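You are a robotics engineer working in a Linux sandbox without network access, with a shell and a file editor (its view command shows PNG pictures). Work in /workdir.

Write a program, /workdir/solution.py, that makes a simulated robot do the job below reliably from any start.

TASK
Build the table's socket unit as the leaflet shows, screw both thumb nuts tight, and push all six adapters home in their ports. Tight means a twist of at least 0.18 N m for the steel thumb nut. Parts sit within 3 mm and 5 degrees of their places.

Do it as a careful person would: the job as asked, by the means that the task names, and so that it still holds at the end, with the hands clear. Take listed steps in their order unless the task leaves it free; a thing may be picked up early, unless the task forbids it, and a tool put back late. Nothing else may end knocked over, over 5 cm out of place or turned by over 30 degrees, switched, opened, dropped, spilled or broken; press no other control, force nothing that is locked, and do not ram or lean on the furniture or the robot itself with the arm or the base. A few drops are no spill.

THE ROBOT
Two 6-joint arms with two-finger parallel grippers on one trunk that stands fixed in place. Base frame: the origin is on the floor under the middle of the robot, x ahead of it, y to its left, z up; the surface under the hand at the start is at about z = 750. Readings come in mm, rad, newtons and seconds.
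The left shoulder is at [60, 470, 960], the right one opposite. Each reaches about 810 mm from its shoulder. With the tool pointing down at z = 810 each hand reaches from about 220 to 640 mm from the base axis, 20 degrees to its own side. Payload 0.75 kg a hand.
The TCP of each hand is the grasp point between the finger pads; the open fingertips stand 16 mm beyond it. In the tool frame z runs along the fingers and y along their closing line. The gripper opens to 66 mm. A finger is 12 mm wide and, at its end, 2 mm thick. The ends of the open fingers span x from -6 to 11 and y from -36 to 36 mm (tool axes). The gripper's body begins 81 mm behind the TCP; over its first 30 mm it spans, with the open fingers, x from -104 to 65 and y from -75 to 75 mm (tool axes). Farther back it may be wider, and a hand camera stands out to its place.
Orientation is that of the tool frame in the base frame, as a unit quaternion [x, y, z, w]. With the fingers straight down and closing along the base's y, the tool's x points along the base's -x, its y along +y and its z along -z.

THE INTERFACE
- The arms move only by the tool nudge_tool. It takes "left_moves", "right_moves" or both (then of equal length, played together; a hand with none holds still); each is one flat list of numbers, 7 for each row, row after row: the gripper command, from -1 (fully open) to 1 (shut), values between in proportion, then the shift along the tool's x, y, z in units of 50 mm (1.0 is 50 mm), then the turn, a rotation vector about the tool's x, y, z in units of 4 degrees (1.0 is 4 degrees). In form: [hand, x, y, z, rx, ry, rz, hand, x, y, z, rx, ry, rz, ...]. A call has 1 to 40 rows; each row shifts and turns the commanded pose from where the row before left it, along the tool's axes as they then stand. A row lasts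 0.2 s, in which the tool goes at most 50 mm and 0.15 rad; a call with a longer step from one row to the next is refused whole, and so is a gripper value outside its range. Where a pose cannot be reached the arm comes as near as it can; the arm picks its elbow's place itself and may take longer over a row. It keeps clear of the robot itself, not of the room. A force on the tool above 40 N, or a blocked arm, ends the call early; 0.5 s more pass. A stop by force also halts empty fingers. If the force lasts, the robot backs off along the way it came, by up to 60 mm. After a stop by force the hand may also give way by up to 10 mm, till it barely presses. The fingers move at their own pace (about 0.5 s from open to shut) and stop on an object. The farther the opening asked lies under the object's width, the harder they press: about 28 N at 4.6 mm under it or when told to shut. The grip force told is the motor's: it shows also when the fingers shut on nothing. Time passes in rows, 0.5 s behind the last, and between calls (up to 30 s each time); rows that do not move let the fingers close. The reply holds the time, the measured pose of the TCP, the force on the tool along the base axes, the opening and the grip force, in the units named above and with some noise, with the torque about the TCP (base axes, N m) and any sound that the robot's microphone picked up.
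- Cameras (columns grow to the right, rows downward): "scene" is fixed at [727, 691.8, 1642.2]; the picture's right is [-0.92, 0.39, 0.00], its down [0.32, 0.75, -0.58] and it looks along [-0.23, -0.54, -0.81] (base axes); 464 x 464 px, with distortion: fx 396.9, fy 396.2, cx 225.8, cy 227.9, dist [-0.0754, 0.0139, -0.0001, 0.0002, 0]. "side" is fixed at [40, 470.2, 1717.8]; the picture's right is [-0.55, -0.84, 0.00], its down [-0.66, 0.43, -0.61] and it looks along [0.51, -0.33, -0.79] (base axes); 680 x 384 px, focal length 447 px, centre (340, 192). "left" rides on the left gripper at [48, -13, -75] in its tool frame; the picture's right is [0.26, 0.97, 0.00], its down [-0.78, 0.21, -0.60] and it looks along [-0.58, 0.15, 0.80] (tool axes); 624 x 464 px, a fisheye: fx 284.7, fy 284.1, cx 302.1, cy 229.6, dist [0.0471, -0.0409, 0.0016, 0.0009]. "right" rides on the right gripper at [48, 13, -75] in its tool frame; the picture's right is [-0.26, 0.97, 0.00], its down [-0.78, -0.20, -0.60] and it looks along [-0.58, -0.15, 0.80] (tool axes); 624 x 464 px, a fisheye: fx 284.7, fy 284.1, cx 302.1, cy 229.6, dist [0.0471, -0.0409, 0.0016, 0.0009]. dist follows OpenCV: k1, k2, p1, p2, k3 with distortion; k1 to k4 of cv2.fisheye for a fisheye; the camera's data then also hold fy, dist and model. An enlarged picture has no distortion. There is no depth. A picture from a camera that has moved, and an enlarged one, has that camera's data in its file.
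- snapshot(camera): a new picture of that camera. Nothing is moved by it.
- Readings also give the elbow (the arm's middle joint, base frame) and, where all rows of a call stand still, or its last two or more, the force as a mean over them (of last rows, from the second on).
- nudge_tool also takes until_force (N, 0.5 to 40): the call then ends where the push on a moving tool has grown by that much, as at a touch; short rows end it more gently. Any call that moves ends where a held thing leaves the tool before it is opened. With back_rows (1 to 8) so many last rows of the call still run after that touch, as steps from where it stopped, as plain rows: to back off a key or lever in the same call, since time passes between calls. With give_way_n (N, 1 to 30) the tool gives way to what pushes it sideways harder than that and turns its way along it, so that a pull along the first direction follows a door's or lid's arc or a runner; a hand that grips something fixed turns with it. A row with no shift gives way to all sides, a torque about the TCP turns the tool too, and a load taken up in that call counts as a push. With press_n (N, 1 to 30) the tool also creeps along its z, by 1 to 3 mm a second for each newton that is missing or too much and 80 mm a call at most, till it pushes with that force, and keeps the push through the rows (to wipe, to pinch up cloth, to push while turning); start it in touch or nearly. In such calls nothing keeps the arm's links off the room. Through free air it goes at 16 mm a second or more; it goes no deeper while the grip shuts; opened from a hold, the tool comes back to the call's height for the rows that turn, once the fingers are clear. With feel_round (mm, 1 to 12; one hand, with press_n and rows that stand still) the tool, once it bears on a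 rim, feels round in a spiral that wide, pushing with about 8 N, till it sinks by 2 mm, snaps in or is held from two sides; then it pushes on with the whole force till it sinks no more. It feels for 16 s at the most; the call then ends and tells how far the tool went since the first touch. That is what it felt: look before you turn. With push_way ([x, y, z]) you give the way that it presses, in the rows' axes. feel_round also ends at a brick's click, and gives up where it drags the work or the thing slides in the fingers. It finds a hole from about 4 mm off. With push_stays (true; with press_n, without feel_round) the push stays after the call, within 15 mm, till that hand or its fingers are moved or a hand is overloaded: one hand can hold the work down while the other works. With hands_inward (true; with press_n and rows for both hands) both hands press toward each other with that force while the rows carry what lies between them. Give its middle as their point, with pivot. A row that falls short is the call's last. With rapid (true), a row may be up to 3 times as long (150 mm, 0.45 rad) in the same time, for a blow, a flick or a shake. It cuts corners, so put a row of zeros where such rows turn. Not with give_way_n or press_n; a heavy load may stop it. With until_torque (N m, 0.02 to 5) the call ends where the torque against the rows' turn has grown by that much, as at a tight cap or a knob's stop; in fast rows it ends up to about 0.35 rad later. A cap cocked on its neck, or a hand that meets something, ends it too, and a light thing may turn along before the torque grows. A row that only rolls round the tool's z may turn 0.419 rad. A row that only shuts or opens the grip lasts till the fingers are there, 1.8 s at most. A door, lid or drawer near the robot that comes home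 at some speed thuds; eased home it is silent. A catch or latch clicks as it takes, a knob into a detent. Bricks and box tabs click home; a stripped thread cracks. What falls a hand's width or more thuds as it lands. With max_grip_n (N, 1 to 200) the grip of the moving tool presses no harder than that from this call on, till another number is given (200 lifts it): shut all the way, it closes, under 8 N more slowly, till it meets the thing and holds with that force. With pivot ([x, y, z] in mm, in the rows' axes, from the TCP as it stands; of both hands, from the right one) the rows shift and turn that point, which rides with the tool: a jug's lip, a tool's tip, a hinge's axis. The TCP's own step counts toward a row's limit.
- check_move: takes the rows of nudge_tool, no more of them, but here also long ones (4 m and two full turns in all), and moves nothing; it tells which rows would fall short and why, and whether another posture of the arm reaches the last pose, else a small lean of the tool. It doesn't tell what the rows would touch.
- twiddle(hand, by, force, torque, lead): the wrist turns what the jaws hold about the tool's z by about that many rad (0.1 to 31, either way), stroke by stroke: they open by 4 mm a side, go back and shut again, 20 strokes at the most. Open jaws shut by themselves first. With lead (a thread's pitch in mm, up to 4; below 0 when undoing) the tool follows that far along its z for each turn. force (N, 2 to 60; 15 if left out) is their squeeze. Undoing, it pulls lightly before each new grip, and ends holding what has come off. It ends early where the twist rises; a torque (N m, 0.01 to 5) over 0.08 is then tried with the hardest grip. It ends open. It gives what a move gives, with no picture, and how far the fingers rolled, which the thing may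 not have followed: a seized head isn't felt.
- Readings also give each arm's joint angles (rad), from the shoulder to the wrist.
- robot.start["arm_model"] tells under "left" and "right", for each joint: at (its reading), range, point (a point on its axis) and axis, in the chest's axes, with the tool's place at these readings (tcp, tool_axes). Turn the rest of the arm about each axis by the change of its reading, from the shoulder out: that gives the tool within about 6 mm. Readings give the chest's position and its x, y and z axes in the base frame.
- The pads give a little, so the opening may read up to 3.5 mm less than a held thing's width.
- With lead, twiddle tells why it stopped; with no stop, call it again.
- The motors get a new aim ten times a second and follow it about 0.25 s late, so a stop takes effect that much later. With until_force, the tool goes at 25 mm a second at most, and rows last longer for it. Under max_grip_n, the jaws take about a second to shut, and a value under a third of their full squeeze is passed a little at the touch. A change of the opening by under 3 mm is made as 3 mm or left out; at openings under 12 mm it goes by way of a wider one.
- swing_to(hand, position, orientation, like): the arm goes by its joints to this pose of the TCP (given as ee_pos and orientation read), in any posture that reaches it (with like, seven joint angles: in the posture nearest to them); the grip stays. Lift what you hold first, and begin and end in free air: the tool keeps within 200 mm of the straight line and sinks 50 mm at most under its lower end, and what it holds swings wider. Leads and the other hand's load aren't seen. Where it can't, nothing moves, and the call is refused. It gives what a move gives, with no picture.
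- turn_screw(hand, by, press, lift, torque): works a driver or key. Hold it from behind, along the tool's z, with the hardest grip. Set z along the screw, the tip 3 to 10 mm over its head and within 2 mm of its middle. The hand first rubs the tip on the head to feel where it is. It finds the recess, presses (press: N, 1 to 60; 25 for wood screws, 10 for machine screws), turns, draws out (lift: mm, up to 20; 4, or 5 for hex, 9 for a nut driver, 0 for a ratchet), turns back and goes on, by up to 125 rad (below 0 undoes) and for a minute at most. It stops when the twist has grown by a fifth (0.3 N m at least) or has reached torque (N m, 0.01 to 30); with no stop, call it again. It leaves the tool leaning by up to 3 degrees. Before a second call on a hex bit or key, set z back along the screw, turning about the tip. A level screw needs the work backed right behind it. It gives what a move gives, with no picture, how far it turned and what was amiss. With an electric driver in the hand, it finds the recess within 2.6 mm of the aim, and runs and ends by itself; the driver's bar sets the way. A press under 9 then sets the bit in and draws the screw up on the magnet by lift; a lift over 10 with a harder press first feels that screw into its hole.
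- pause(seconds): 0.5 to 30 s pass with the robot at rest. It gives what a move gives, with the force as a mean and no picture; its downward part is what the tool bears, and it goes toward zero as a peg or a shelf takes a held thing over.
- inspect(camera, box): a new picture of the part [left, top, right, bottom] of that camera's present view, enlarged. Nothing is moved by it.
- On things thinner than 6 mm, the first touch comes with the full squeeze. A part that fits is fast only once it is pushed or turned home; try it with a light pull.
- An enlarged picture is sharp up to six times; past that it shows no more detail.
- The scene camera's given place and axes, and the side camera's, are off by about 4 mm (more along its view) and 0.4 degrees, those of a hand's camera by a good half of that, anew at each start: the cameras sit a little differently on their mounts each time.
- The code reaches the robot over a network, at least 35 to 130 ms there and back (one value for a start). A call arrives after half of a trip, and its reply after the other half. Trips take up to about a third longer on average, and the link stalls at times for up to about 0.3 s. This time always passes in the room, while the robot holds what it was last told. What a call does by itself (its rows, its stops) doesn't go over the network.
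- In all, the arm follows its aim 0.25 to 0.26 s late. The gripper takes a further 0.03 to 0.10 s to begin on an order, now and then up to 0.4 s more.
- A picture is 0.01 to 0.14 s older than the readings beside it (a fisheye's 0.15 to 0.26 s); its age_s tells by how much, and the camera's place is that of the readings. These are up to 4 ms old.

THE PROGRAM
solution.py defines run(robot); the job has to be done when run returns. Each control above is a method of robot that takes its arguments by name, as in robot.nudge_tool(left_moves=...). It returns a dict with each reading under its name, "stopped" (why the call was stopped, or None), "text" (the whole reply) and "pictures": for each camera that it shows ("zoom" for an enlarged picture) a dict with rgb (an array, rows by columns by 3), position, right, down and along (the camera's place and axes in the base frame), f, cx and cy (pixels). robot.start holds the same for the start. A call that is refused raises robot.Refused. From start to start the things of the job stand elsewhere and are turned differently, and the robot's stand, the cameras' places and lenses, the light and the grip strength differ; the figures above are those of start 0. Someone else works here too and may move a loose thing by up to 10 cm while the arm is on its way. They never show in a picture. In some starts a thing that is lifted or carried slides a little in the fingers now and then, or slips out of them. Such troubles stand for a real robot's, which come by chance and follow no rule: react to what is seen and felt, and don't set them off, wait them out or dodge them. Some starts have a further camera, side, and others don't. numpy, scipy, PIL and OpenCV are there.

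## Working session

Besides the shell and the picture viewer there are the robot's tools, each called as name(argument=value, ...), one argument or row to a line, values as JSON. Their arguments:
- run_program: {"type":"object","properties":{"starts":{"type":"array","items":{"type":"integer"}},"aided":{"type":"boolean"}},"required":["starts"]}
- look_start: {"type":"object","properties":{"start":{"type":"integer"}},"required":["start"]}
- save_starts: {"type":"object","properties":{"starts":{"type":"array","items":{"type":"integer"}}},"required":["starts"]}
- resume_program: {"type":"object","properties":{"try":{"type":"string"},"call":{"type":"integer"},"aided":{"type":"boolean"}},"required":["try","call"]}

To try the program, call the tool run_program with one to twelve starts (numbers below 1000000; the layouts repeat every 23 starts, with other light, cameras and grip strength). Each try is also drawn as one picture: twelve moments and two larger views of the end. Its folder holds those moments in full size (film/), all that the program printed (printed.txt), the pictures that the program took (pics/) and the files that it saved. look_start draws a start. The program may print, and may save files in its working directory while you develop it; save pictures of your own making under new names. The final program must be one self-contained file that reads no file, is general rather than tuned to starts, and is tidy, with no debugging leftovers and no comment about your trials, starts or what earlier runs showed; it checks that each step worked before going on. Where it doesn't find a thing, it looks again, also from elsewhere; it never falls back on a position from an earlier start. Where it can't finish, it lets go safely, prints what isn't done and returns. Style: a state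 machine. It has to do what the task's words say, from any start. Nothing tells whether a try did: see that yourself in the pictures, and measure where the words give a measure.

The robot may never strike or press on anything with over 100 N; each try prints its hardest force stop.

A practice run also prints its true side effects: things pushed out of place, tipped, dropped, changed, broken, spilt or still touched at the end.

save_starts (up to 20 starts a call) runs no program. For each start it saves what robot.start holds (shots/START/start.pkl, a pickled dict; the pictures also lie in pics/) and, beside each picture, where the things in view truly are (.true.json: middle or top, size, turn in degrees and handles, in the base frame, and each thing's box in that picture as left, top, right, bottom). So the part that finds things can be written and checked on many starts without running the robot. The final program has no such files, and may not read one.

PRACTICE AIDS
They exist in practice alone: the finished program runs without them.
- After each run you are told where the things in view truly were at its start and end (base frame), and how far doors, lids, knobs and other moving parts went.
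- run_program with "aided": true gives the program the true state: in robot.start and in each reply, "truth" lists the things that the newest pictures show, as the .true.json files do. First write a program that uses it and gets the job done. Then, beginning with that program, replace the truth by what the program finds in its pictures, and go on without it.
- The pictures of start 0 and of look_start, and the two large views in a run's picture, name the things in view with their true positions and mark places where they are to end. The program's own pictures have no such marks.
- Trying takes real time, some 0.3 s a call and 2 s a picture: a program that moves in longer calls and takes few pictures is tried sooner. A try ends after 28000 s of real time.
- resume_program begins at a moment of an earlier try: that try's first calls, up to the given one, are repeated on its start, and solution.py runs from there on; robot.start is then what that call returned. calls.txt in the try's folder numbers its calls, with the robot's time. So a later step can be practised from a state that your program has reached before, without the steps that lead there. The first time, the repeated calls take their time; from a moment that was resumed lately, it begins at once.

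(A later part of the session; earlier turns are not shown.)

```bash
cd /workdir; cat src/40_arm.py
```

```text
# ---------------------------------------------------------------- the arms

TABLE_Z = 750.0
UPPER_ARM, UPPER_BEND, FOREARM, HAND = np.hypot(60, 300), np.arctan2(60, 300), 300.0, 199.7
JOINT_LOW = np.array([-1.7, -1.2, 0.50, -2.2, 0.18, -2.9])
JOINT_HIGH = np.array([2.2, 1.205, 2.60, 2.2, 2.10, 2.9])
SAG = np.array([0, -41e-6, -25e-6, 0, 0, 0])
FRICTION = np.array([1.0, 12.0, 4.5, 2.5, 3.5, 4.5]) / 1000
STIFFNESS = np.array([80.0, 260.0, 260.0, 70.0, 100.0, 30.0]) * 1000
FULL_OPENING = 66.0


def hand_pointing(yaw, tilt=0.0):
    """The tool with its -x toward yaw, and its fingers tilted that way from straight down."""
    return turn(Z, yaw) @ turn(Y, -tilt) @ frame(np.diag([-1.0, 1.0, -1.0]))


class Arm:
    """One arm: its geometry, its readings, the errors learnt so far, and what it was last told."""

    def __init__(self, name, start):
        self.name = name
        self.side = 1 if name == "left" else -1
        self.shoulder = np.array([60.0, 470.0 * self.side, 960.0])
        self.signs = np.array([-self.side, 1, 1, -self.side, 1, -self.side])
        self.offsets, self.mount_error = np.zeros(6), np.zeros(6)
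        self.slack = np.array([-FRICTION, FRICTION])
        self.read(start)
        self.camera = Picture(start["pictures"][name])
        self.told_mount = inverse(self.told) @ self.camera.told_pose
        self.aim, self.aim_joints, self.ways = self.told, self.readings, np.ones(6, int)
        self.aim_known = False
        self.grip = -1.0
        self.load = self.grasp = self.load_in_view = None

    def read(self, reply):
        name = self.name
        self.told = frame(Rotation.from_quat(reply[name + "_orientation"]).as_matrix(), reply[name + "_ee_pos"])
        coarse = np.delete(np.array(reply[name + "_joint angles"], float), 2)
        self.readings = coarse + np.clip(np.nan_to_num(self.joints_for(self.told) - coarse), -0.001, 0.001)
        self.opening, self.squeeze = reply[name + "_width"], reply[name + "_grasp_force"]
        self.force = np.array(reply.get(name + "_mean force", reply[name + "_wrist_force"]))
        self.torque = np.array(reply[name + "_wrist_torque"])

    def chain(self, joints):
        """The tool's pose, a point on each joint's axis, and the axes."""
        angles = joints * self.signs
        waist = rot(Z * angles[0])
        upper = waist @ rot(Y * angles[1])
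        fore = upper @ rot(Y * angles[2])
        rolled = fore @ rot(Z * angles[3])
        hand = rolled @ rot(Y * angles[4])
        elbow = self.shoulder + upper @ (60, 0, 300)
        wrist = elbow + FOREARM * fore[:, 2]
        tool = frame(hand @ rot(Z * angles[5]), wrist + HAND * hand[:, 2])
        axes = np.array([Z, waist[:, 1], waist[:, 1], fore[:, 2], rolled[:, 1], hand[:, 2]]) * self.signs[:, None]
        return tool, np.array([self.shoulder, self.shoulder, elbow, wrist, wrist, wrist]), axes

    def pose_at(self, joints):
        return self.chain(joints)[0]

    def twists(self, joints):
        """How the hand moves with each joint, as columns in the room's axes."""
        _, points, axes = self.chain(joints)
        return np.r_[axes.T, np.cross(points, axes).T]

    def joints_for(self, poses):
        """The joint angles for one tool pose or a stack of them; not a number out of reach."""
        wrist = poses[..., :3, 3] - HAND * poses[..., :3, 2] - self.shoulder
        waist, out = np.arctan2(wrist[..., 1], wrist[..., 0]), np.hypot(wrist[..., 0], wrist[..., 1])
        cosine = ((wrist ** 2).sum(-1) - UPPER_ARM ** 2 - FOREARM ** 2) / (2 * UPPER_ARM * FOREARM)
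        bend = np.arccos(np.where(np.abs(cosine) <= 1, cosine, np.nan))
        upper = np.arctan2(out, wrist[..., 2]) - np.arctan2(FOREARM * np.sin(bend), UPPER_ARM + FOREARM * cosine)
        c, s, cw, sw = np.cos(upper + bend), np.sin(upper + bend), np.cos(waist), np.sin(waist)
        fore = np.array([[c * cw, c * sw, -s], [-sw, cw, 0 * s], [s * cw, s * sw, c]])
        m = np.einsum("ij...,...jk->ik...", fore, poses[..., :3, :3])
        angles = [waist, upper - UPPER_BEND, bend + UPPER_BEND, np.arctan2(m[1, 2], m[0, 2]),
                  np.arccos(np.clip(m[2, 2], -1, 1)), np.arctan2(m[2, 1], -m[2, 0])]
        return np.stack(angles, -1) * self.signs

    def room_left(self, poses):
        """How far, in radians, the joints stay inside their working ranges; below 0 out of them."""
        readings = self.joints_for(poses) - self.offsets
        return np.nan_to_num(np.minimum(readings - JOINT_LOW, JOINT_HIGH - readings), nan=-1.0).min(-1)

    def correction(self, readings):
        """Takes poses as the robot tells them to where they truly are."""
        return self.pose_at(readings + self.offsets) @ inverse(self.pose_at(readings))

    @property
    def joints(self):
        return self.readings + self.offsets

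    @property
    def tool(self):
        return self.correction(self.readings) @ self.told

    @property
    def mount(self):
        return self.told_mount @ small_move(self.mount_error)

    def sag(self, joints):
        tool, points, axes = self.chain(joints)
        return SAG * (np.cross(apply(tool, (0, 0, -100)) - points, -Z) * axes).sum(1)

    def lead(self, joints, ways):
        """How far the motors' aim has to lie from the angles at which the joints are to come to rest."""
        return self.sag(joints) + self.slack[ways, np.arange(6)] - self.offsets

    def bend(self, joints, force, point):
        """How much farther the aim has to lie for the hand to push with a force at a point of the room."""
        return self.twists(joints).T @ np.r_[np.cross(point, force), force] / STIFFNESS

    def learn_slack(self, which):
        miss = np.clip(self.aim_joints - self.joints - self.lead(self.joints, self.ways), -0.02, 0.02) * which
        self.slack += 0.25 * miss
        self.slack[self.ways, np.arange(6)] += 0.3 * miss

        """Sets the opening for the rows to come; an opening of 0 grips."""
        self.grip = float(np.clip(1 - 2 * opening / FULL_OPENING, -1, 1))


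class Calibration:
    """Learns the joints' offsets, the cameras' seats and the housing's place from sightings of the housing."""

    ARM_DOUBT = np.r_[rad([1.2, 1.2, 1.2, 2.5, 2.5, 2.5]), rad([0.3] * 3), 1.5, 1.5, 3.0]
    HOUSING_DOUBT = np.r_[rad([0.02, 0.02, 6.0]), 40.0, 40.0, 0.2]
    UNEXPLAINED = 0.12, 0.4

    def __init__(self, arms):
        self.arms = arms
        self.covariance = np.diag(np.r_[self.ARM_DOUBT, self.ARM_DOUBT, self.HOUSING_DOUBT] ** 2)
        self.count = 0
        self.restart(None)

    def restart(self, housing, degrees=0.0, mm=0.0):
        """Goes on from what has been learnt so far, with a housing that may have slid about this pose."""
        self.housing = self.first_housing = housing
        self.covariance[24:, 24:] += np.diag([0, 0, rad(degrees), mm, mm, 0]) ** 2
        self.weights = np.linalg.inv(self.covariance)
        self.first_errors = self._errors()
        self.sightings = []

    def _errors(self):
        return np.concatenate([np.r_[arm.offsets, arm.mount_error] for arm in self.arms])

    def _camera(self, arm, readings, told_camera):
        """A hand camera's pose, and how it depends on the unknowns."""
        pose = arm.correction(readings) @ told_camera @ small_move(arm.mount_error)
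        slope = np.zeros((6, 30))
        first = 12 * self.arms.index(arm)
        slope[:, first:first + 12] = np.c_[arm.twists(readings + arm.offsets), adjoint(pose)]
        return pose, slope

    def _against_housing(self, slope):
        return slope - np.c_[np.zeros((6, 24)), adjoint(self.housing)]

    def place(self, picture):
        """Sets where a hand camera's picture was taken from, and how sure that is."""
        picture.pose, slope = self._camera(picture.arm, picture.readings, picture.told_pose)
        rest = spread(picture.pose, *self.UNEXPLAINED)
        picture.doubt = slope @ self.covariance @ slope.T + rest
        if self.housing is not None:
            slope = self._against_housing(slope)
            picture.housing_doubt = slope @ self.covariance @ slope.T + rest

    def gain(self, arm, joints):
        """How much a sighting from these joint angles would tell."""
        readings = joints - arm.offsets
        camera, slope = self._camera(arm, readings, arm.pose_at(readings) @ arm.told_mount)
        slope, noise = self._against_housing(slope), spread(camera, *self.UNEXPLAINED)
        return np.linalg.slogdet(np.eye(6) + slope @ self.covariance @ slope.T @ np.linalg.inv(noise))[1] / 2

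    def add(self, picture, fit):
        outward = adjoint(picture.pose)
        information = outward.T @ fit.evidence @ outward + 1e-6 * np.eye(6)
        noise = np.linalg.inv(information) + spread(np.eye(4), *self.UNEXPLAINED)
        self.sightings.append((picture.arm, picture.readings, picture.told_pose,
                               inverse(picture.pose) @ fit.pose, np.linalg.inv(noise)))
        self.count += 1
        for _ in range(3):
            self._improve()
        self.place(picture)

    def _improve(self):
        state = np.r_[self._errors() - self.first_errors, twist_of(inverse(self.first_housing) @ self.housing)]
        normal, pull = self.weights.copy(), -self.weights @ state
        for index, (arm, readings, told_camera, seen, information) in enumerate(self.sightings):
            camera, slope = self._camera(arm, readings, told_camera)
            slope = adjoint(inverse(camera)) @ self._against_housing(slope)
            miss = twist_of(inverse(camera) @ self.housing @ inverse(seen))
            newest = index == len(self.sightings) - 1
            trust = 1.0 if newest and self.count < 9 else 1 / (1 + miss @ information @ miss / 40)
            normal += trust * slope.T @ information @ slope
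            pull += trust * slope.T @ information @ miss
        self.covariance = np.linalg.inv(normal)
        step = self.covariance @ pull
        for arm, part in zip(self.arms, (step[:12], step[12:24])):
            arm.offsets, arm.mount_error = arm.offsets + part[:6], arm.mount_error + part[6:]
        self.housing = self.housing @ small_move(step[24:])


class Blocked(Exception):
    """A move was stopped or couldn't be made."""


def eased(count):
    """Parts of a way, one for each row, that begin and end gently."""
    speeds = np.minimum(np.minimum(np.arange(1, count + 1), np.arange(count, 0, -1)) / 2.5, 1.0)
    return np.cumsum(speeds) / speeds.sum()


def row_count(mm, radians, speed, spin):
    need = max(mm / speed, radians / spin)
    return int(np.ceil(need + 1.7)) if need > 1.2 else 1 + int(need > 0.4) + int(need > 0.8)


class Rig:
    """Moves the arms and takes the pictures. Poses are true ones, as far as the calibration knows."""

    def __init__(self, robot):
        self.robot = robot
        self.reply = robot.start
        self.sounds = []
        self.left, self.right = self.arms = [Arm(name, robot.start) for name in ("left", "right")]
        self.calibration = Calibration(self.arms)

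    def call(self, control, **arguments):
        try:
            self.reply = getattr(self.robot, control)(**arguments)
        except self.robot.Refused as refusal:
            raise Blocked(f"{control} was refused: {refusal}") from refusal
        for arm in self.arms:
            if arm.name + "_ee_pos" in self.reply:
                arm.read(self.reply)
            if arm.name + " hand out of reach" in self.reply["text"]:
                arm.aim_known = False
        if self.reply.get("heard"):
            self.sounds.append(str(self.reply["heard"]))
        return self.reply

    def snapped(self):
        return any("snap" in sound or "click" in sound for sound in self.sounds)

    def picture(self, arm, points=None, widest=200):
        """A picture from a hand's camera; if points are given, enlarged round them."""
        if points is None:
            data = self.call("snapshot", camera=arm.name)["pictures"][arm.name]
        else:
            pixels = arm.camera.project(apply(inverse(arm.tool @ arm.mount), points))
            low, high = pixels.min(0), pixels.max(0)
            half = np.clip((high - low).max() / 2 + 14, 54, widest)
            middle = np.clip((low + high) / 2, half, arm.camera.size - half)
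            box = [int(v) for v in (*middle - half, *middle + half)]
            data = self.call("inspect", camera=arm.name, box=box)["pictures"]["zoom"]
        picture = Picture(data)
        picture.arm, picture.readings = arm, arm.readings
        picture.blockers = [planes_in(inverse(arm.mount), planes) for planes in finger_solids(arm.opening)]
        self.calibration.place(picture)
        return picture

    def sync(self, arm, joints=None):
        """Gives the arm an absolute aim, so that rows start from a known one. Without joints it rests where it is."""
        joints = arm.joints if joints is None else joints
        aim_joints = joints - arm.offsets + arm.sag(joints) + arm.slack.mean(0)
        aim = arm.pose_at(aim_joints)
        self.call("swing_to", hand=arm.name, position=aim[:3, 3].tolist(),
                  orientation=Rotation.from_matrix(aim[:3, :3]).as_quat().tolist(),
                  like=np.insert(aim_joints, 2, 0).tolist())
        arm.aim, arm.aim_joints, arm.aim_known = aim, aim_joints, not self.reply["stopped"]

    @staticmethod
    def rows_through(arm, aims):
        """Rows that lead the arm's aim through these joint angles."""
        rows = []
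        for joints in aims:
            pose = arm.pose_at(joints)
            step = inverse(arm.aim) @ pose
            count = int(max(norm(step[:3, 3]) / 49, norm(rotvec(step)) / 0.147)) + 1
            for k in range(count):
                part = inverse(between(np.eye(4), step, k / count)) @ between(np.eye(4), step, (k + 1) / count)
                rows.append([arm.grip, *part[:3, 3] / 50, *rotvec(part) / rad(4)])
            arm.aim, arm.aim_joints = pose, joints
        return rows

    def play(self, arm, rows, rest=0, **options):
        """Plays rows, then some that stand still. Returns why they were stopped, if they were."""
        rows = rows + [[arm.grip] + [0.0] * 6] * rest
        for first in range(0, len(rows), 40):
            moves = {arm.name + "_moves": np.ravel(rows[first:first + 40]).tolist()}
            if self.call("nudge_tool", **moves, **options)["stopped"]:
                arm.aim_known = False
                break
        return self.reply["stopped"]

    def follow(self, arm, path, rest=0, free=True):
        """Takes the arm along a path of joint angles, with a lead against weight and friction.

        free tells that it is to end in touch with nothing."""
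        if not arm.aim_known:
            self.sync(arm)
        aims, first = [], arm.joints
        last = first
        for joints in path:
            turned = np.abs(joints - last) > 0.0015
            arm.ways = np.where(turned, joints > last, arm.ways).astype(int)
            last = np.where(turned, joints, last)
            aims.append(joints + arm.lead(joints, arm.ways))
        stopped = self.play(arm, self.rows_through(arm, aims), rest)
        if stopped and free:
            raise Blocked(stopped)
        if free and arm.aim_known:
            arm.learn_slack(np.abs(path[-1] - first) > 0.003)
        return stopped

    @staticmethod
    def line(arm, start, goal, speed=30.0, spin=0.1):
        """The joint angles along a straight way of the tool."""
        step = inverse(start) @ goal
        parts = eased(row_count(norm(step[:3, 3]), norm(rotvec(step)), speed, spin))
        path = arm.joints_for(np.array([between(start, goal, part) for part in parts]))
        if np.isnan(path).any() or np.abs(np.diff(np.r_[[arm.joints_for(start)], path], axis=0)).max() > 1.0:
            raise Blocked("a straight way is out of reach")
        return list(path)

    @staticmethod
    def sweep(arm, start, goal):
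        """The joint angles along an even turn of all joints."""
        poses = [arm.pose_at(start + (goal - start) * part) for part in np.linspace(0, 1, 7)]
        steps = [inverse(a) @ b for a, b in zip(poses, poses[1:])]
        mm, radians = max(norm(step[:3, 3]) for step in steps), max(norm(rotvec(step)) for step in steps)
        return [start + (goal - start) * part for part in eased(row_count(6 * mm, 6 * radians, 46, 0.138))]

    def glide(self, arm, goal, speed=30.0, rest=0, free=True):
        return self.follow(arm, self.line(arm, arm.tool, goal, speed), rest, free)

    def press(self, arm, goal, newtons, point, count=4):
        """Aims so that the tool, once it is in the goal, pushes straight down through a point of the room."""
        if not arm.aim_known:
            self.sync(arm)
        joints, lower = arm.joints_for(np.array([goal, moved(goal, -Z)]))
        if np.isnan(joints + lower).any():
            raise Blocked("a push is out of reach")
        arm.ways = np.where(np.abs(lower - joints) > 2e-4, lower > joints, arm.ways).astype(int)
        aim = joints + arm.lead(joints, arm.ways) + arm.bend(joints, -newtons * Z, point)
        aims = [arm.aim_joints + (aim - arm.aim_joints) * (k + 1) / count for k in range(count)]
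        return self.play(arm, self.rows_through(arm, aims), 2)

    def wind(self, arm, start, path, newtons, rest=0, **options):
        """Turns what the hand grips along a path of joint angles, leaning on it from above all the way."""
        aims = []
        for last, joints in zip([start, *path], path):
            turned = (np.abs(joints - last) > 2e-4) & (np.arange(6) != 1)
            arm.ways = np.where(turned, joints > last, arm.ways).astype(int)
            point = apply(arm.pose_at(joints), (0, 0, 10))
            aims.append(joints + arm.lead(joints, arm.ways) + arm.bend(joints, -newtons * Z, point))
        return self.play(arm, self.rows_through(arm, aims), rest, **options)

    def feel(self, arm, newtons, radius):
        """Lowers the tool till it bears, and feels round for a way in."""
        self.play(arm, [], 2, press_n=newtons, feel_round=radius, push_way=(-arm.told[2, :3]).tolist())
        arm.aim_known = False

    def set_opening(self, arm, opening):
        arm.set_grip(opening)
        self.play(arm, [], 1)
```

```bash
cd /workdir; cat src/50_room.py src/55_things.py src/60_plan.py
```

```text
# ---------------------------------------------------------------- keeping clear of things

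def grid(low, high, step):
    axes = [np.linspace(a, b, int(np.ceil(abs(b - a) / step)) + 1) for a, b in zip(low, high)]
    return np.array(list(itertools.product(*axes)))


def balls_filling(low, high, radius):
    """Rows (x, y, z, radius) of balls that line a box from inside."""
    low, high = np.add(low, 0.8 * radius), np.subtract(high, 0.8 * radius)
    points = grid(low, np.maximum(low, high), 1.3 * radius)
    points = points[(np.isclose(points, low) | np.isclose(points, np.maximum(low, high))).any(1)]
    return np.c_[points, np.full(len(points), radius)]


def finger_balls():
    """One finger, its y counted outward from half the opening."""
    levels = [16, -39, -50, -60, -81]
    outline = np.array([(-5.5, 6.5, 0, 2.5), (-20, 19, 3, 20), (-24, 28, 5.5, 23), (-25, 29, 6, 23), (-19, 19, 7, 23)])
    balls = []
    for z in (15, 12, 9, 6, 2, -2, -7, -12, -18, -25, -33, -42, -52, -63, -74):
        x0, x1, y0, y1 = (np.interp(-z, -np.array(levels), column) for column in outline.T)
        radius = (y1 - y0) / 2
        for x in np.linspace(x0 + radius, x1 - radius, int(np.ceil((x1 - x0) / max(1.5 * radius, 3.5)))):
            balls.append((x, (y0 + y1) / 2, z, radius))
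    return np.array(balls)


FINGER_BALLS = finger_balls()
BODY_BALLS = np.concatenate([
    balls_filling((-28, -75, -105), (28, 75, -81), 10), balls_filling((43, -26, -98), (66, 26, -69), 8),
    balls_filling((-116, -32, -138), (-62, 32, -83), 12), balls_filling((-70, -30, -150), (50, 30, -95), 20),
    balls_filling((-45, -50, -235), (45, 50, -105), 28)])


def hand_balls(opening):
    finger = FINGER_BALLS + (0, opening / 2, 0, 0)
    return np.concatenate([finger, finger * (1, -1, 1, 1), BODY_BALLS])


def box_balls(pose, low, high, radius=3.0):
    balls = balls_filling(low, high, min(radius, 0.5 * np.subtract(high, low).min()))
    return np.c_[apply(pose, balls[:, :3]), balls[:, 3]]


class Obstacles:
    """Boxes, each given as (pose, low corner, high corner), and the table top."""

    def __init__(self, boxes, table=True):
        self.table = table
        self.halves = [np.subtract(high, low) / 2 for _, low, high in boxes]
        self.inward = [inverse(pose @ shift(*np.add(low, high) / 2)) for pose, low, high in boxes]

    def gaps(self, poses, balls, enough=30.0):
        """For each pose, the least gap between the balls that ride with it and any obstacle, up to enough."""
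        poses = np.reshape(poses, (-1, 4, 4))
        points = balls[:, :3] @ poses[:, :3, :3].transpose(0, 2, 1) + poses[:, None, :3, 3]
        radii = np.broadcast_to(balls[:, 3], points.shape[:2])
        lowest = points[..., 2] - radii
        gaps = np.minimum(lowest.min(1) - TABLE_Z, enough) if self.table else np.full(len(poses), enough)
        owner = np.broadcast_to(np.arange(len(poses))[:, None], radii.shape).ravel()
        points, radii, lowest = points.reshape(-1, 3), radii.ravel(), lowest.ravel()
        for inward, half in zip(self.inward, self.halves):
            top = inverse(inward)[2, 3] + np.abs(inward[:3, 2]) @ half
            near = np.nonzero(lowest < top + enough)[0]
            beyond = np.abs(apply(inward, points[near])) - half
            close = beyond.max(1) < enough + radii[near]
            beyond, near = beyond[close], near[close]
            distance = np.linalg.norm(np.maximum(beyond, 0), axis=1) + np.minimum(beyond.max(1), 0)
            np.minimum.at(gaps, owner[near], distance - radii[near])
        return gaps


def route(arm, start, goal, obstacles, balls, margin=14.0):
    """Joint angles to pass through from start to goal, keeping the balls clear of the obstacles; or None."""
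    end_gaps = obstacles.gaps([arm.pose_at(start), arm.pose_at(goal)], balls)

    def clear(a, b):
        count = int(np.abs(b - a) @ (30, 30, 25, 10, 12, 8)) + 3
        poses = np.array([arm.pose_at(a + (b - a) * part) for part in np.linspace(0, 1, count)])
        need = np.full(count, margin)
        for end, gap in zip((start, goal), end_gaps):
            away = np.linalg.norm(poses[:, :3, 3] - arm.pose_at(end)[:3, 3], axis=1)
            need = np.minimum(need, gap - 1 + 0.1 * away)
        return (obstacles.gaps(poses, balls) >= need).all()

    def raised(joints, amount):
        return np.maximum(joints - amount * np.array([0, 1.0, -0.35, 0, -0.5, 0]), JOINT_LOW)

    def drawn_in(joints):
        return np.r_[joints[0], 0.0, 1.55, 0.0, 1.45, joints[5]]

    ways = [[]]
    for amount in (0.1, 0.2, 0.35):
        ways += [[raised((start + goal) / 2, amount)], [raised(start, amount), raised(goal, amount)]]
    for amount in (0.1, 0.25):
        ways.append([raised(start, amount), drawn_in(start), drawn_in(goal), raised(goal, amount)])
    for way in ways:
        stops = [start, *way, goal]
        if all(clear(a, b) for a, b in zip(stops, stops[1:])):
            return stops
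    return None


VIEW_TURNS = np.array([hand_pointing(rad(yaw), rad(tilt)) @ turn(X, rad(lean))
                       for yaw in range(0, 360, 15) for tilt in range(-55, 46, 10) for lean in (-20, 0, 20)])


def viewpoints(arm, target, distance, upward=0.15):
    """Tool poses within reach from which the camera has the target a little above its middle."""
    cameras = VIEW_TURNS @ arm.mount
    ways = unit(cameras[:, :3, 2] - upward * cameras[:, :3, 1])
    cameras[:, :3, 3] = target - distance * ways
    poses = cameras @ inverse(arm.mount)
    keep = arm.room_left(poses) > 0.05
    return poses[keep], ways[keep]


def effort(start, joints):
    """About how many seconds it takes to go from the joint angles start to others."""
    return np.linalg.norm((joints - start) * (2.6, 2.4, 1.9, 1.4, 1.4, 1.4), axis=-1)


def first_clear(poses, costs, obstacles, balls, margin):
    """The number of the cheapest pose that keeps the margin, or None."""
    order = np.argsort(costs)
    order = order[np.isfinite(costs[order])]
    for first in range(0, len(order), 12):
        batch = order[first:first + 12]
        good = batch[obstacles.gaps(poses[batch], balls, margin + 1) >= margin]
        if len(good):
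            return good[0]
    return None
# ---------------------------------------------------------------- the parts, and ways to hold them

PAD = 10.0
HALF_TURN = turn(Z, np.pi)
UPRIGHT, ON_FRONT, ON_BACK = np.eye(4), turn(X, np.pi / 2), turn(X, -np.pi / 2)
ON_LEFT, ON_RIGHT, UPSIDE_DOWN = turn(Y, np.pi / 2), turn(Y, -np.pi / 2), turn(X, np.pi)
Grasp = namedtuple("Grasp", "pose width cost")
Grasp.__doc__ = "The tool's pose in a part's axes, the width between the fingers, and how poor a hold it is."


def pinch(point, yaw, tilt):
    """The tool with its pads on a point of a part."""
    return shift(*point) @ hand_pointing(rad(yaw), rad(tilt)) @ shift(z=-PAD)


def module_grasps(colour):
    return [Grasp(pinch((0, 0, 25.5), yaw, tilt), MODULE_DEPTH if yaw % 180 == 0 else MODULE_WIDTH[colour],
                  (min(abs(tilt), 65) / 45) ** 2)
            for yaw, tilt in itertools.product((0, 90, 180, 270), range(-180, 180, 5))]


def plug_grasps(colour):
    """Those from which the hand's camera sees the plug end on cost more."""
    width, depth, height, _ = PLUGS[colour]
    grasps = []
    for yaw, tilt, part in itertools.product((0, 90, 180, 270), range(-130, 131, 5), (0.5, 0.72)):
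        thin, pose = yaw % 180 == 0, pinch((0, 0, part * height), yaw, tilt)
        end_on = np.exp(-((tilt + 30) / 25) ** 2)
        cost = (min(abs(tilt), 65) / 55) ** 2 + 0.3 * (part > 0.6) + 0.2 * (not thin) + 1.2 * end_on
        if abs(tilt) <= 65 or not thin:
            grasps.append(Grasp(pose, depth if thin else width, cost))
        if not thin and part == 0.5 and abs(tilt) >= 30 and depth < 20:
            grasps.append(Grasp(shift(y=(depth / 2 - 10) * np.sign(pose[1, 2])) @ pose, width, cost + 1))
    if colour in CHARGERS:
        for face, yaw, tilt in itertools.product((ON_FRONT, ON_BACK), (0, 180), range(-50, 51, 5)):
            pose = shift(z=height / 2) @ inverse(face) @ pinch((0, 0, 7.5), yaw, tilt)
            grasps.append(Grasp(pose, height, 3 + (tilt / 45) ** 2))
    return grasps


def nut_grasps():
    return [Grasp(pinch((0, 0, 11), yaw, tilt), 2 * NUT_RADIUS, (min(abs(tilt), 60) / 40) ** 2)
            for yaw, tilt in itertools.product(range(0, 360, 15), (0, *range(-50, 51, 20), -130, -90, 90, 130))]


def hood_grasps():
    """Across both sides, or by one rim with a finger in a window."""
    rim, grasps = HOOD_Y - HOOD_RIM / 2, []
    for yaw, tilt in itertools.product((0, 180), range(-55, 56, 5)):
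        grasps.append(Grasp(pinch((0, 0, 12), yaw, tilt), 2 * HOOD_Y, (tilt / 45) ** 2))
        for x, y in itertools.product((-22, -16, 16), (-rim, rim)):
            grasps.append(Grasp(pinch((x, y, 15), yaw, tilt), HOOD_RIM, 2 + (tilt / 45) ** 2 + (x / 20) ** 2))
    return grasps


class Thing:
    """Something on the table, made of boxes. Its pose is None till it is found."""

    def __init__(self, shape, more_boxes=()):
        self.shape = shape
        self.boxes = shape.boxes + [np.array(box, float) for box in more_boxes]
        self.corners = np.concatenate([box_corners(low, high) for low, high in self.boxes])
        self.middle = (shape.boxes[0][0] + shape.boxes[-1][1]) / 2
        self.radius = np.linalg.norm(self.corners - self.middle, axis=1).max()
        self.pose = None

    @property
    def centre(self):
        return apply(self.pose, self.middle)

    def placed_boxes(self):
        return [(self.pose, low, high) for low, high in self.boxes]

    def solids(self):
        return [planes_in(self.pose, planes) for planes in self.shape.solids]


class Tray(Thing):
    """A tray with slots, given by the colours of the parts that belong in them."""

    def __init__(self, kind, blocks, pins, slots):
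        shape = Shape(4.0)
        for low, high in blocks:
            shape.block(low, high, foot=False)
        super().__init__(shape.done(), [((x - 2.5, y - 2.5, 0), (x + 2.5, y + 2.5, 20)) for x, y in pins])
        self.kind, self.slots = kind, slots

    def place_under(self, parts):
        """Takes the pose that puts most of the parts in their slots, if two or more are."""
        parts = [part for part in parts if part.kind == self.kind and part.colour in self.slots and part.pose[2, 2] > 0.9]
        slots = np.array([(*self.slots[part.colour], 0) for part in parts], float)
        places = np.array([(*part.pose[:2, 3], TABLE_Z) for part in parts])
        best = 1.0
        for i, j in itertools.combinations(range(len(parts)), 2):
            yaw = heading(places[j] - places[i]) - heading(slots[j] - slots[i])
            pose = shift(*(places[i] + places[j]) / 2) @ turn(Z, yaw) @ shift(*-(slots[i] + slots[j]) / 2)
            lined_up = np.array([abs(part.pose[:3, 0] @ pose[:3, 0]) > np.cos(rad(7)) for part in parts])
            score = (lined_up * np.maximum(0, 1 - (np.linalg.norm(apply(pose, slots) - places, axis=1) / 8) ** 2)).sum()
            if score > best:
                best, self.pose = score, pose


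PLUG_TRAY_TOP = 24.5


def all_trays():
    return [Tray("module", [((-45, -37, 0), (135, 213, 10))], [],
                 {"white": (0, 0), "green": (95, 0), "yellow": (-5, 90), "red": (90, 90), "blue": (-15, 180),
                  "orange": (40, 180), "black": (95, 180)}),
            Tray("plug", [((-45, -112, 0), (135, -35, 8)), ((-45, -35, 0), (135, 135, PLUG_TRAY_TOP))], [(0, -80), (85, -80)],
                 {"blue": (0, 0), "orange": (0, 55), "green": (90, 55), "yellow": (90, 105)})]


class Part(Thing):
    """A thing to be built in. Its seats are given in the housing's axes; so is its pose once it sits in one."""

    def __init__(self, kind, colour, shape, grasps, seats):
        tips = []
        if kind == "plug":
            width, depth, _, tip = PLUGS[colour]
            tips = [((-0.35 * width, -0.2 * depth, -tip), (0.35 * width, 0.2 * depth, 0))]
        super().__init__(shape, tips)
        self.kind, self.colour, self.grasps, self.seats = kind, colour, grasps, seats
        self.name = f"{colour} {kind}"
        self.tone = "steel" if kind == "nut" else colour
        self.pieces = hood_pieces() if kind == "hood" else [] if kind == "nut" else shape.boxes
        self.balls = np.concatenate([box_balls(np.eye(4), low, high, 7.0 if kind == "hood" else 4.0)
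                                     for low, high in self.boxes])
        self.in_housing = self.last_seen = None
        self.sure = self.fast = self.done = False
        self.failed_grasps = []

    def lose(self, point):
        self.pose, self.in_housing, self.last_seen, self.done = None, None, point, False

    def leans(self):
        """Whether it rests on none of its faces."""
        return self.kind != "nut" and np.abs(self.pose[2, :3]).max() < np.cos(rad(7))

    def resting(self, face, x, y, yaw, level=TABLE_Z):
        """The part's pose as it lies on one of its faces with its middle over a point."""
        pose = turn(Z, yaw) @ face @ shift(*-self.middle)
        return moved(pose, (x, y, level - apply(pose, self.corners)[:, 2].min()))

    def ways_of_lying(self):
        """Poses over the room's origin: the usual ones, those that lean on something, and those after a fall."""
        def turns(faces, span, level=TABLE_Z):
            return [self.resting(face, 0, 0, rad(yaw), level) for face in faces
                    for yaw in np.arange(0, span, min(12, 550 / self.radius))]

        if self.kind == "hood":
            return turns([UPRIGHT], 360), [], []
        if self.kind == "nut":
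            return turns([UPRIGHT], 1) + turns([ON_FRONT], 360), [], turns([UPSIDE_DOWN], 1)
        if self.kind == "module":
            return turns([UPRIGHT], 180), [], turns([ON_FRONT, ON_LEFT], 360) + turns([UPSIDE_DOWN], 180)
        flat, fallen = turns([ON_FRONT], 360), turns([ON_LEFT], 360) + turns([UPSIDE_DOWN], 180)
        standing = turns([UPRIGHT], 180, TABLE_Z + PLUG_TRAY_TOP - PLUGS[self.colour].tip)
        leans = [X * angle for angle in (-28, -12, 12, 28)] + [Y * angle for angle in (-60, -36, -14, 14, 36, 60)]
        leaning = turns([frame(rot(rad(lean))) @ ON_FRONT for lean in leans], 360)
        return (flat + standing, leaning, fallen) if self.colour in CHARGERS else (standing, [], flat + fallen)

    def turned(self, pose, axis, angle):
        """The pose turned about the part's middle, round an axis of the room."""
        middle = apply(pose, self.middle)
        return shift(*middle) @ turn(axis, angle) @ shift(*-middle) @ pose


def all_parts():
    """The parts in the leaflet's order."""
    def either_way(x, z):
        return [shift(x, 0, z), shift(x, 0, z) @ HALF_TURN]

    def any_way(x, z):
        return [shift(x, 0, z) @ turn(Z, rad(yaw)) for yaw in range(0, 360, 30)]

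    return ([Part("module", colour, module_shape(colour), module_grasps(colour), either_way(x, BAY_FLOOR))
             for colour, x in BAYS.items()]
            + [Part("hood", "grey", hood_shape(), hood_grasps(), [shift(z=ROOF_TOP - HOOD_TOP)])]
            + [Part("nut", place, nut_shape(), nut_grasps(), any_way(x, ROOF_TOP))
               for place, x in (("right", STUD_X), ("left", -STUD_X))]
            + [Part("plug", colour, plug_shape(colour), plug_grasps(colour), either_way(BAYS[colour], BAY_FLOOR + MODULE_TOP))
               for colour in PLUGS])
# ---------------------------------------------------------------- planning how a part gets to its place

HOVER, LIFT = 50.0, 45.0
Step = namedtuple("Step", "part arm grasp source goal last")
Step.__doc__ = """One carry of a part: the arm and its grasp, the part's pose once the fingers have shut on it,
its pose afterwards, and whether that is the last of its chain."""


def ways_in_and_out(tools):
    """For each tool pose: itself, backed off along the fingers, and lifted."""
    backed = [tools @ shift(z=-distance) for distance in (0, 12, 28, HOVER)]
    lifted = [shift(z=height) @ tools for height in (15, LIFT)]
    return np.stack(backed + lifted, 1)


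def finger_room(obstacles, own, tool, width, leaving=False):
    """The best play for each finger beside a part, and the gap that the hand then has on its way.

    A hand that is only leaving the part needs less play."""
    bonus = 3.0 * leaving
    poses = ways_in_and_out(tool[None])[0]
    lifted = obstacles.gaps(poses[4:], hand_balls(width), 12).min()
    best = (-np.inf, 0.0)
    for play in (11.0, 7.0, 4.0, 1.5):
        if min(play + bonus, lifted) > best[0]:
            balls = hand_balls(min(width + 2 * play, FULL_OPENING))
            near = min(play, own.gaps(poses[:3], balls, 12).min()) + bonus
            best = max(best, (min(obstacles.gaps(poses[:4], balls, 12).min(), near, lifted), play))
    return best[1], best[0]


def own_obstacle(part, pose):
    return Obstacles([(pose, low, high) for low, high in part.pieces], table=False)


class Stance:
    """What each grasp costs an arm on a part in one pose. Gaps are worked out when they are asked for."""

    def __init__(self, arm, grasps, pose, obstacles, own, seated=False, extra=0.0):
        self.arm, self.grasps, self.pose, self.obstacles, self.own, self.seated = arm, grasps, pose, obstacles, own, seated
        self.tools = pose @ np.array([grasp.pose for grasp in grasps])
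        slope = np.degrees(np.arccos(np.clip(-self.tools[:, 2, 2], -1, 1)))
        room = np.full(len(grasps), -1.0)
        room[slope < 66] = arm.room_left(ways_in_and_out(self.tools[slope < 66])).min(1)
        self.costs = np.where(room > 0, extra + 1.5 * np.exp(-np.abs(room) / 0.1) + (slope / 60) ** 4, np.inf)
        self.checked = ~np.isfinite(self.costs)

    def check(self, index):
        """Adds the cost of a tight gap; tells whether that had been done before."""
        if self.checked[index]:
            return True
        _, gap = finger_room(self.obstacles, self.own, self.tools[index], self.grasps[index].width, self.seated)
        gap += 1.5 * self.seated
        self.costs[index] += 6 * np.exp(-gap / 1.5) if gap > 0.6 else np.inf
        self.checked[index] = True
        return False


def still_possible(arm, grasp, pose, obstacles, own, seated=False):
    """Whether a planned grasp can be kept on a part in this pose; it may use up the plan's margins."""
    tool = pose @ grasp.pose
    return (arm.room_left(ways_in_and_out(tool[None])).min() > -0.012
            and finger_room(obstacles, own, tool, grasp.width, seated)[1] > -0.5 - 2.0 * seated)


def distrust(part, grasp):
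    """The cost of being like grasps that have failed on this part."""
    return sum(3 * np.exp(-(angle_between(grasp.pose[:3, 2], failed.pose[:3, 2]) / rad(15)) ** 2)
               for failed in part.failed_grasps
               if failed.width == grasp.width and norm(grasp.pose[:3, 3] - failed.pose[:3, 3]) < 15)


def twisted_poses(part):
    """Poses into which shutting fingers can turn a part, each with its cost."""
    if part.kind == "nut":
        return [(part.pose, 0.0)]
    if part.kind == "hood":
        rims = [shift(0, side * (HOOD_Y - HOOD_RIM / 2), HOOD_TOP - 3) for side in (-1, 1)]
        return [(part.pose, 0.0)] + [
            (part.pose @ rim @ turn(X, -np.sign(rim[1, 3]) * rad(angle)) @ inverse(rim), (angle / 20) ** 2)
            for rim in rims for angle in (10, 18, 25, 32)]
    return [(part.turned(part.pose, Z, rad(angle)), (angle / 11) ** 2) for angle in (0, -7, 7, -14, 14, -21, 21)]


def plan_carries(part, arms, goals, spots, obstacles, held=None, most=3):
    """The cheapest chain of carries from where the part lies to one of the goals, by way of the spots.

    If the part is in a hand already, held is that arm with its grasp."""
    grasps = part.grasps + ([held[1]] if held else [])
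    own = np.array([grasp.cost for grasp in grasps])

    def place(pose, true_pose, **options):
        return [Stance(arm, grasps, pose, obstacles, own_obstacle(part, true_pose), **options) for arm in arms]

    def table(places):
        return np.array([[stance.costs for stance in stances] for stances in places], np.float32).reshape(len(places), -1)

    if held:
        starts = [place(np.eye(4), np.eye(4))]
        for stance in starts[0]:
            stance.costs[:], stance.checked[:] = np.inf, True
        starts[0][arms.index(held[0])].costs[-1] = 0
    else:
        doubts = np.array([distrust(part, grasp) for grasp in grasps])
        starts = [place(pose, part.pose, extra=cost + doubts) for pose, cost in twisted_poses(part)]
    ends = [place(goal, goal, seated=True) for goal in goals]
    stops, best = [], (np.inf, None)
    for count in range(1, most + 1):
        if best[0] < 4.0 * count + 2.0 or (count > 1 and not spots):
            break
        if count == 2:
            stops = [place(spot, spot) for spot in spots]
        layers = [starts] + [stops] * (count - 1) + [ends]
        while True:
            total, trail = np.zeros(len(starts)), []
            for k in range(count):
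                picked = total[:, None] + table(layers[k])
                weights = np.tile(own, len(arms)) * (1.0 if k == count - 1 else 0.3) + 4.0
                sums = picked.min(0) + weights + table(layers[k + 1])
                total = sums.min(1)
                trail.append((sums.argmin(1), picked.argmin(0)))
            if not total.min() < best[0]:
                break
            index, steps, sure = int(total.argmin()), [], True
            for k in reversed(range(count)):
                choice = trail[k][0][index]
                side, number = divmod(int(choice), len(grasps))
                target = layers[k + 1][index][side]
                index = trail[k][1][choice]
                source = layers[k][index][side]
                sure &= source.check(number) & target.check(number)
                steps.insert(0, Step(part, arms[side], grasps[number], source.pose, target.pose, k == count - 1))
            if sure:
                best = (total.min(), steps)
                break
    return best[1]
```

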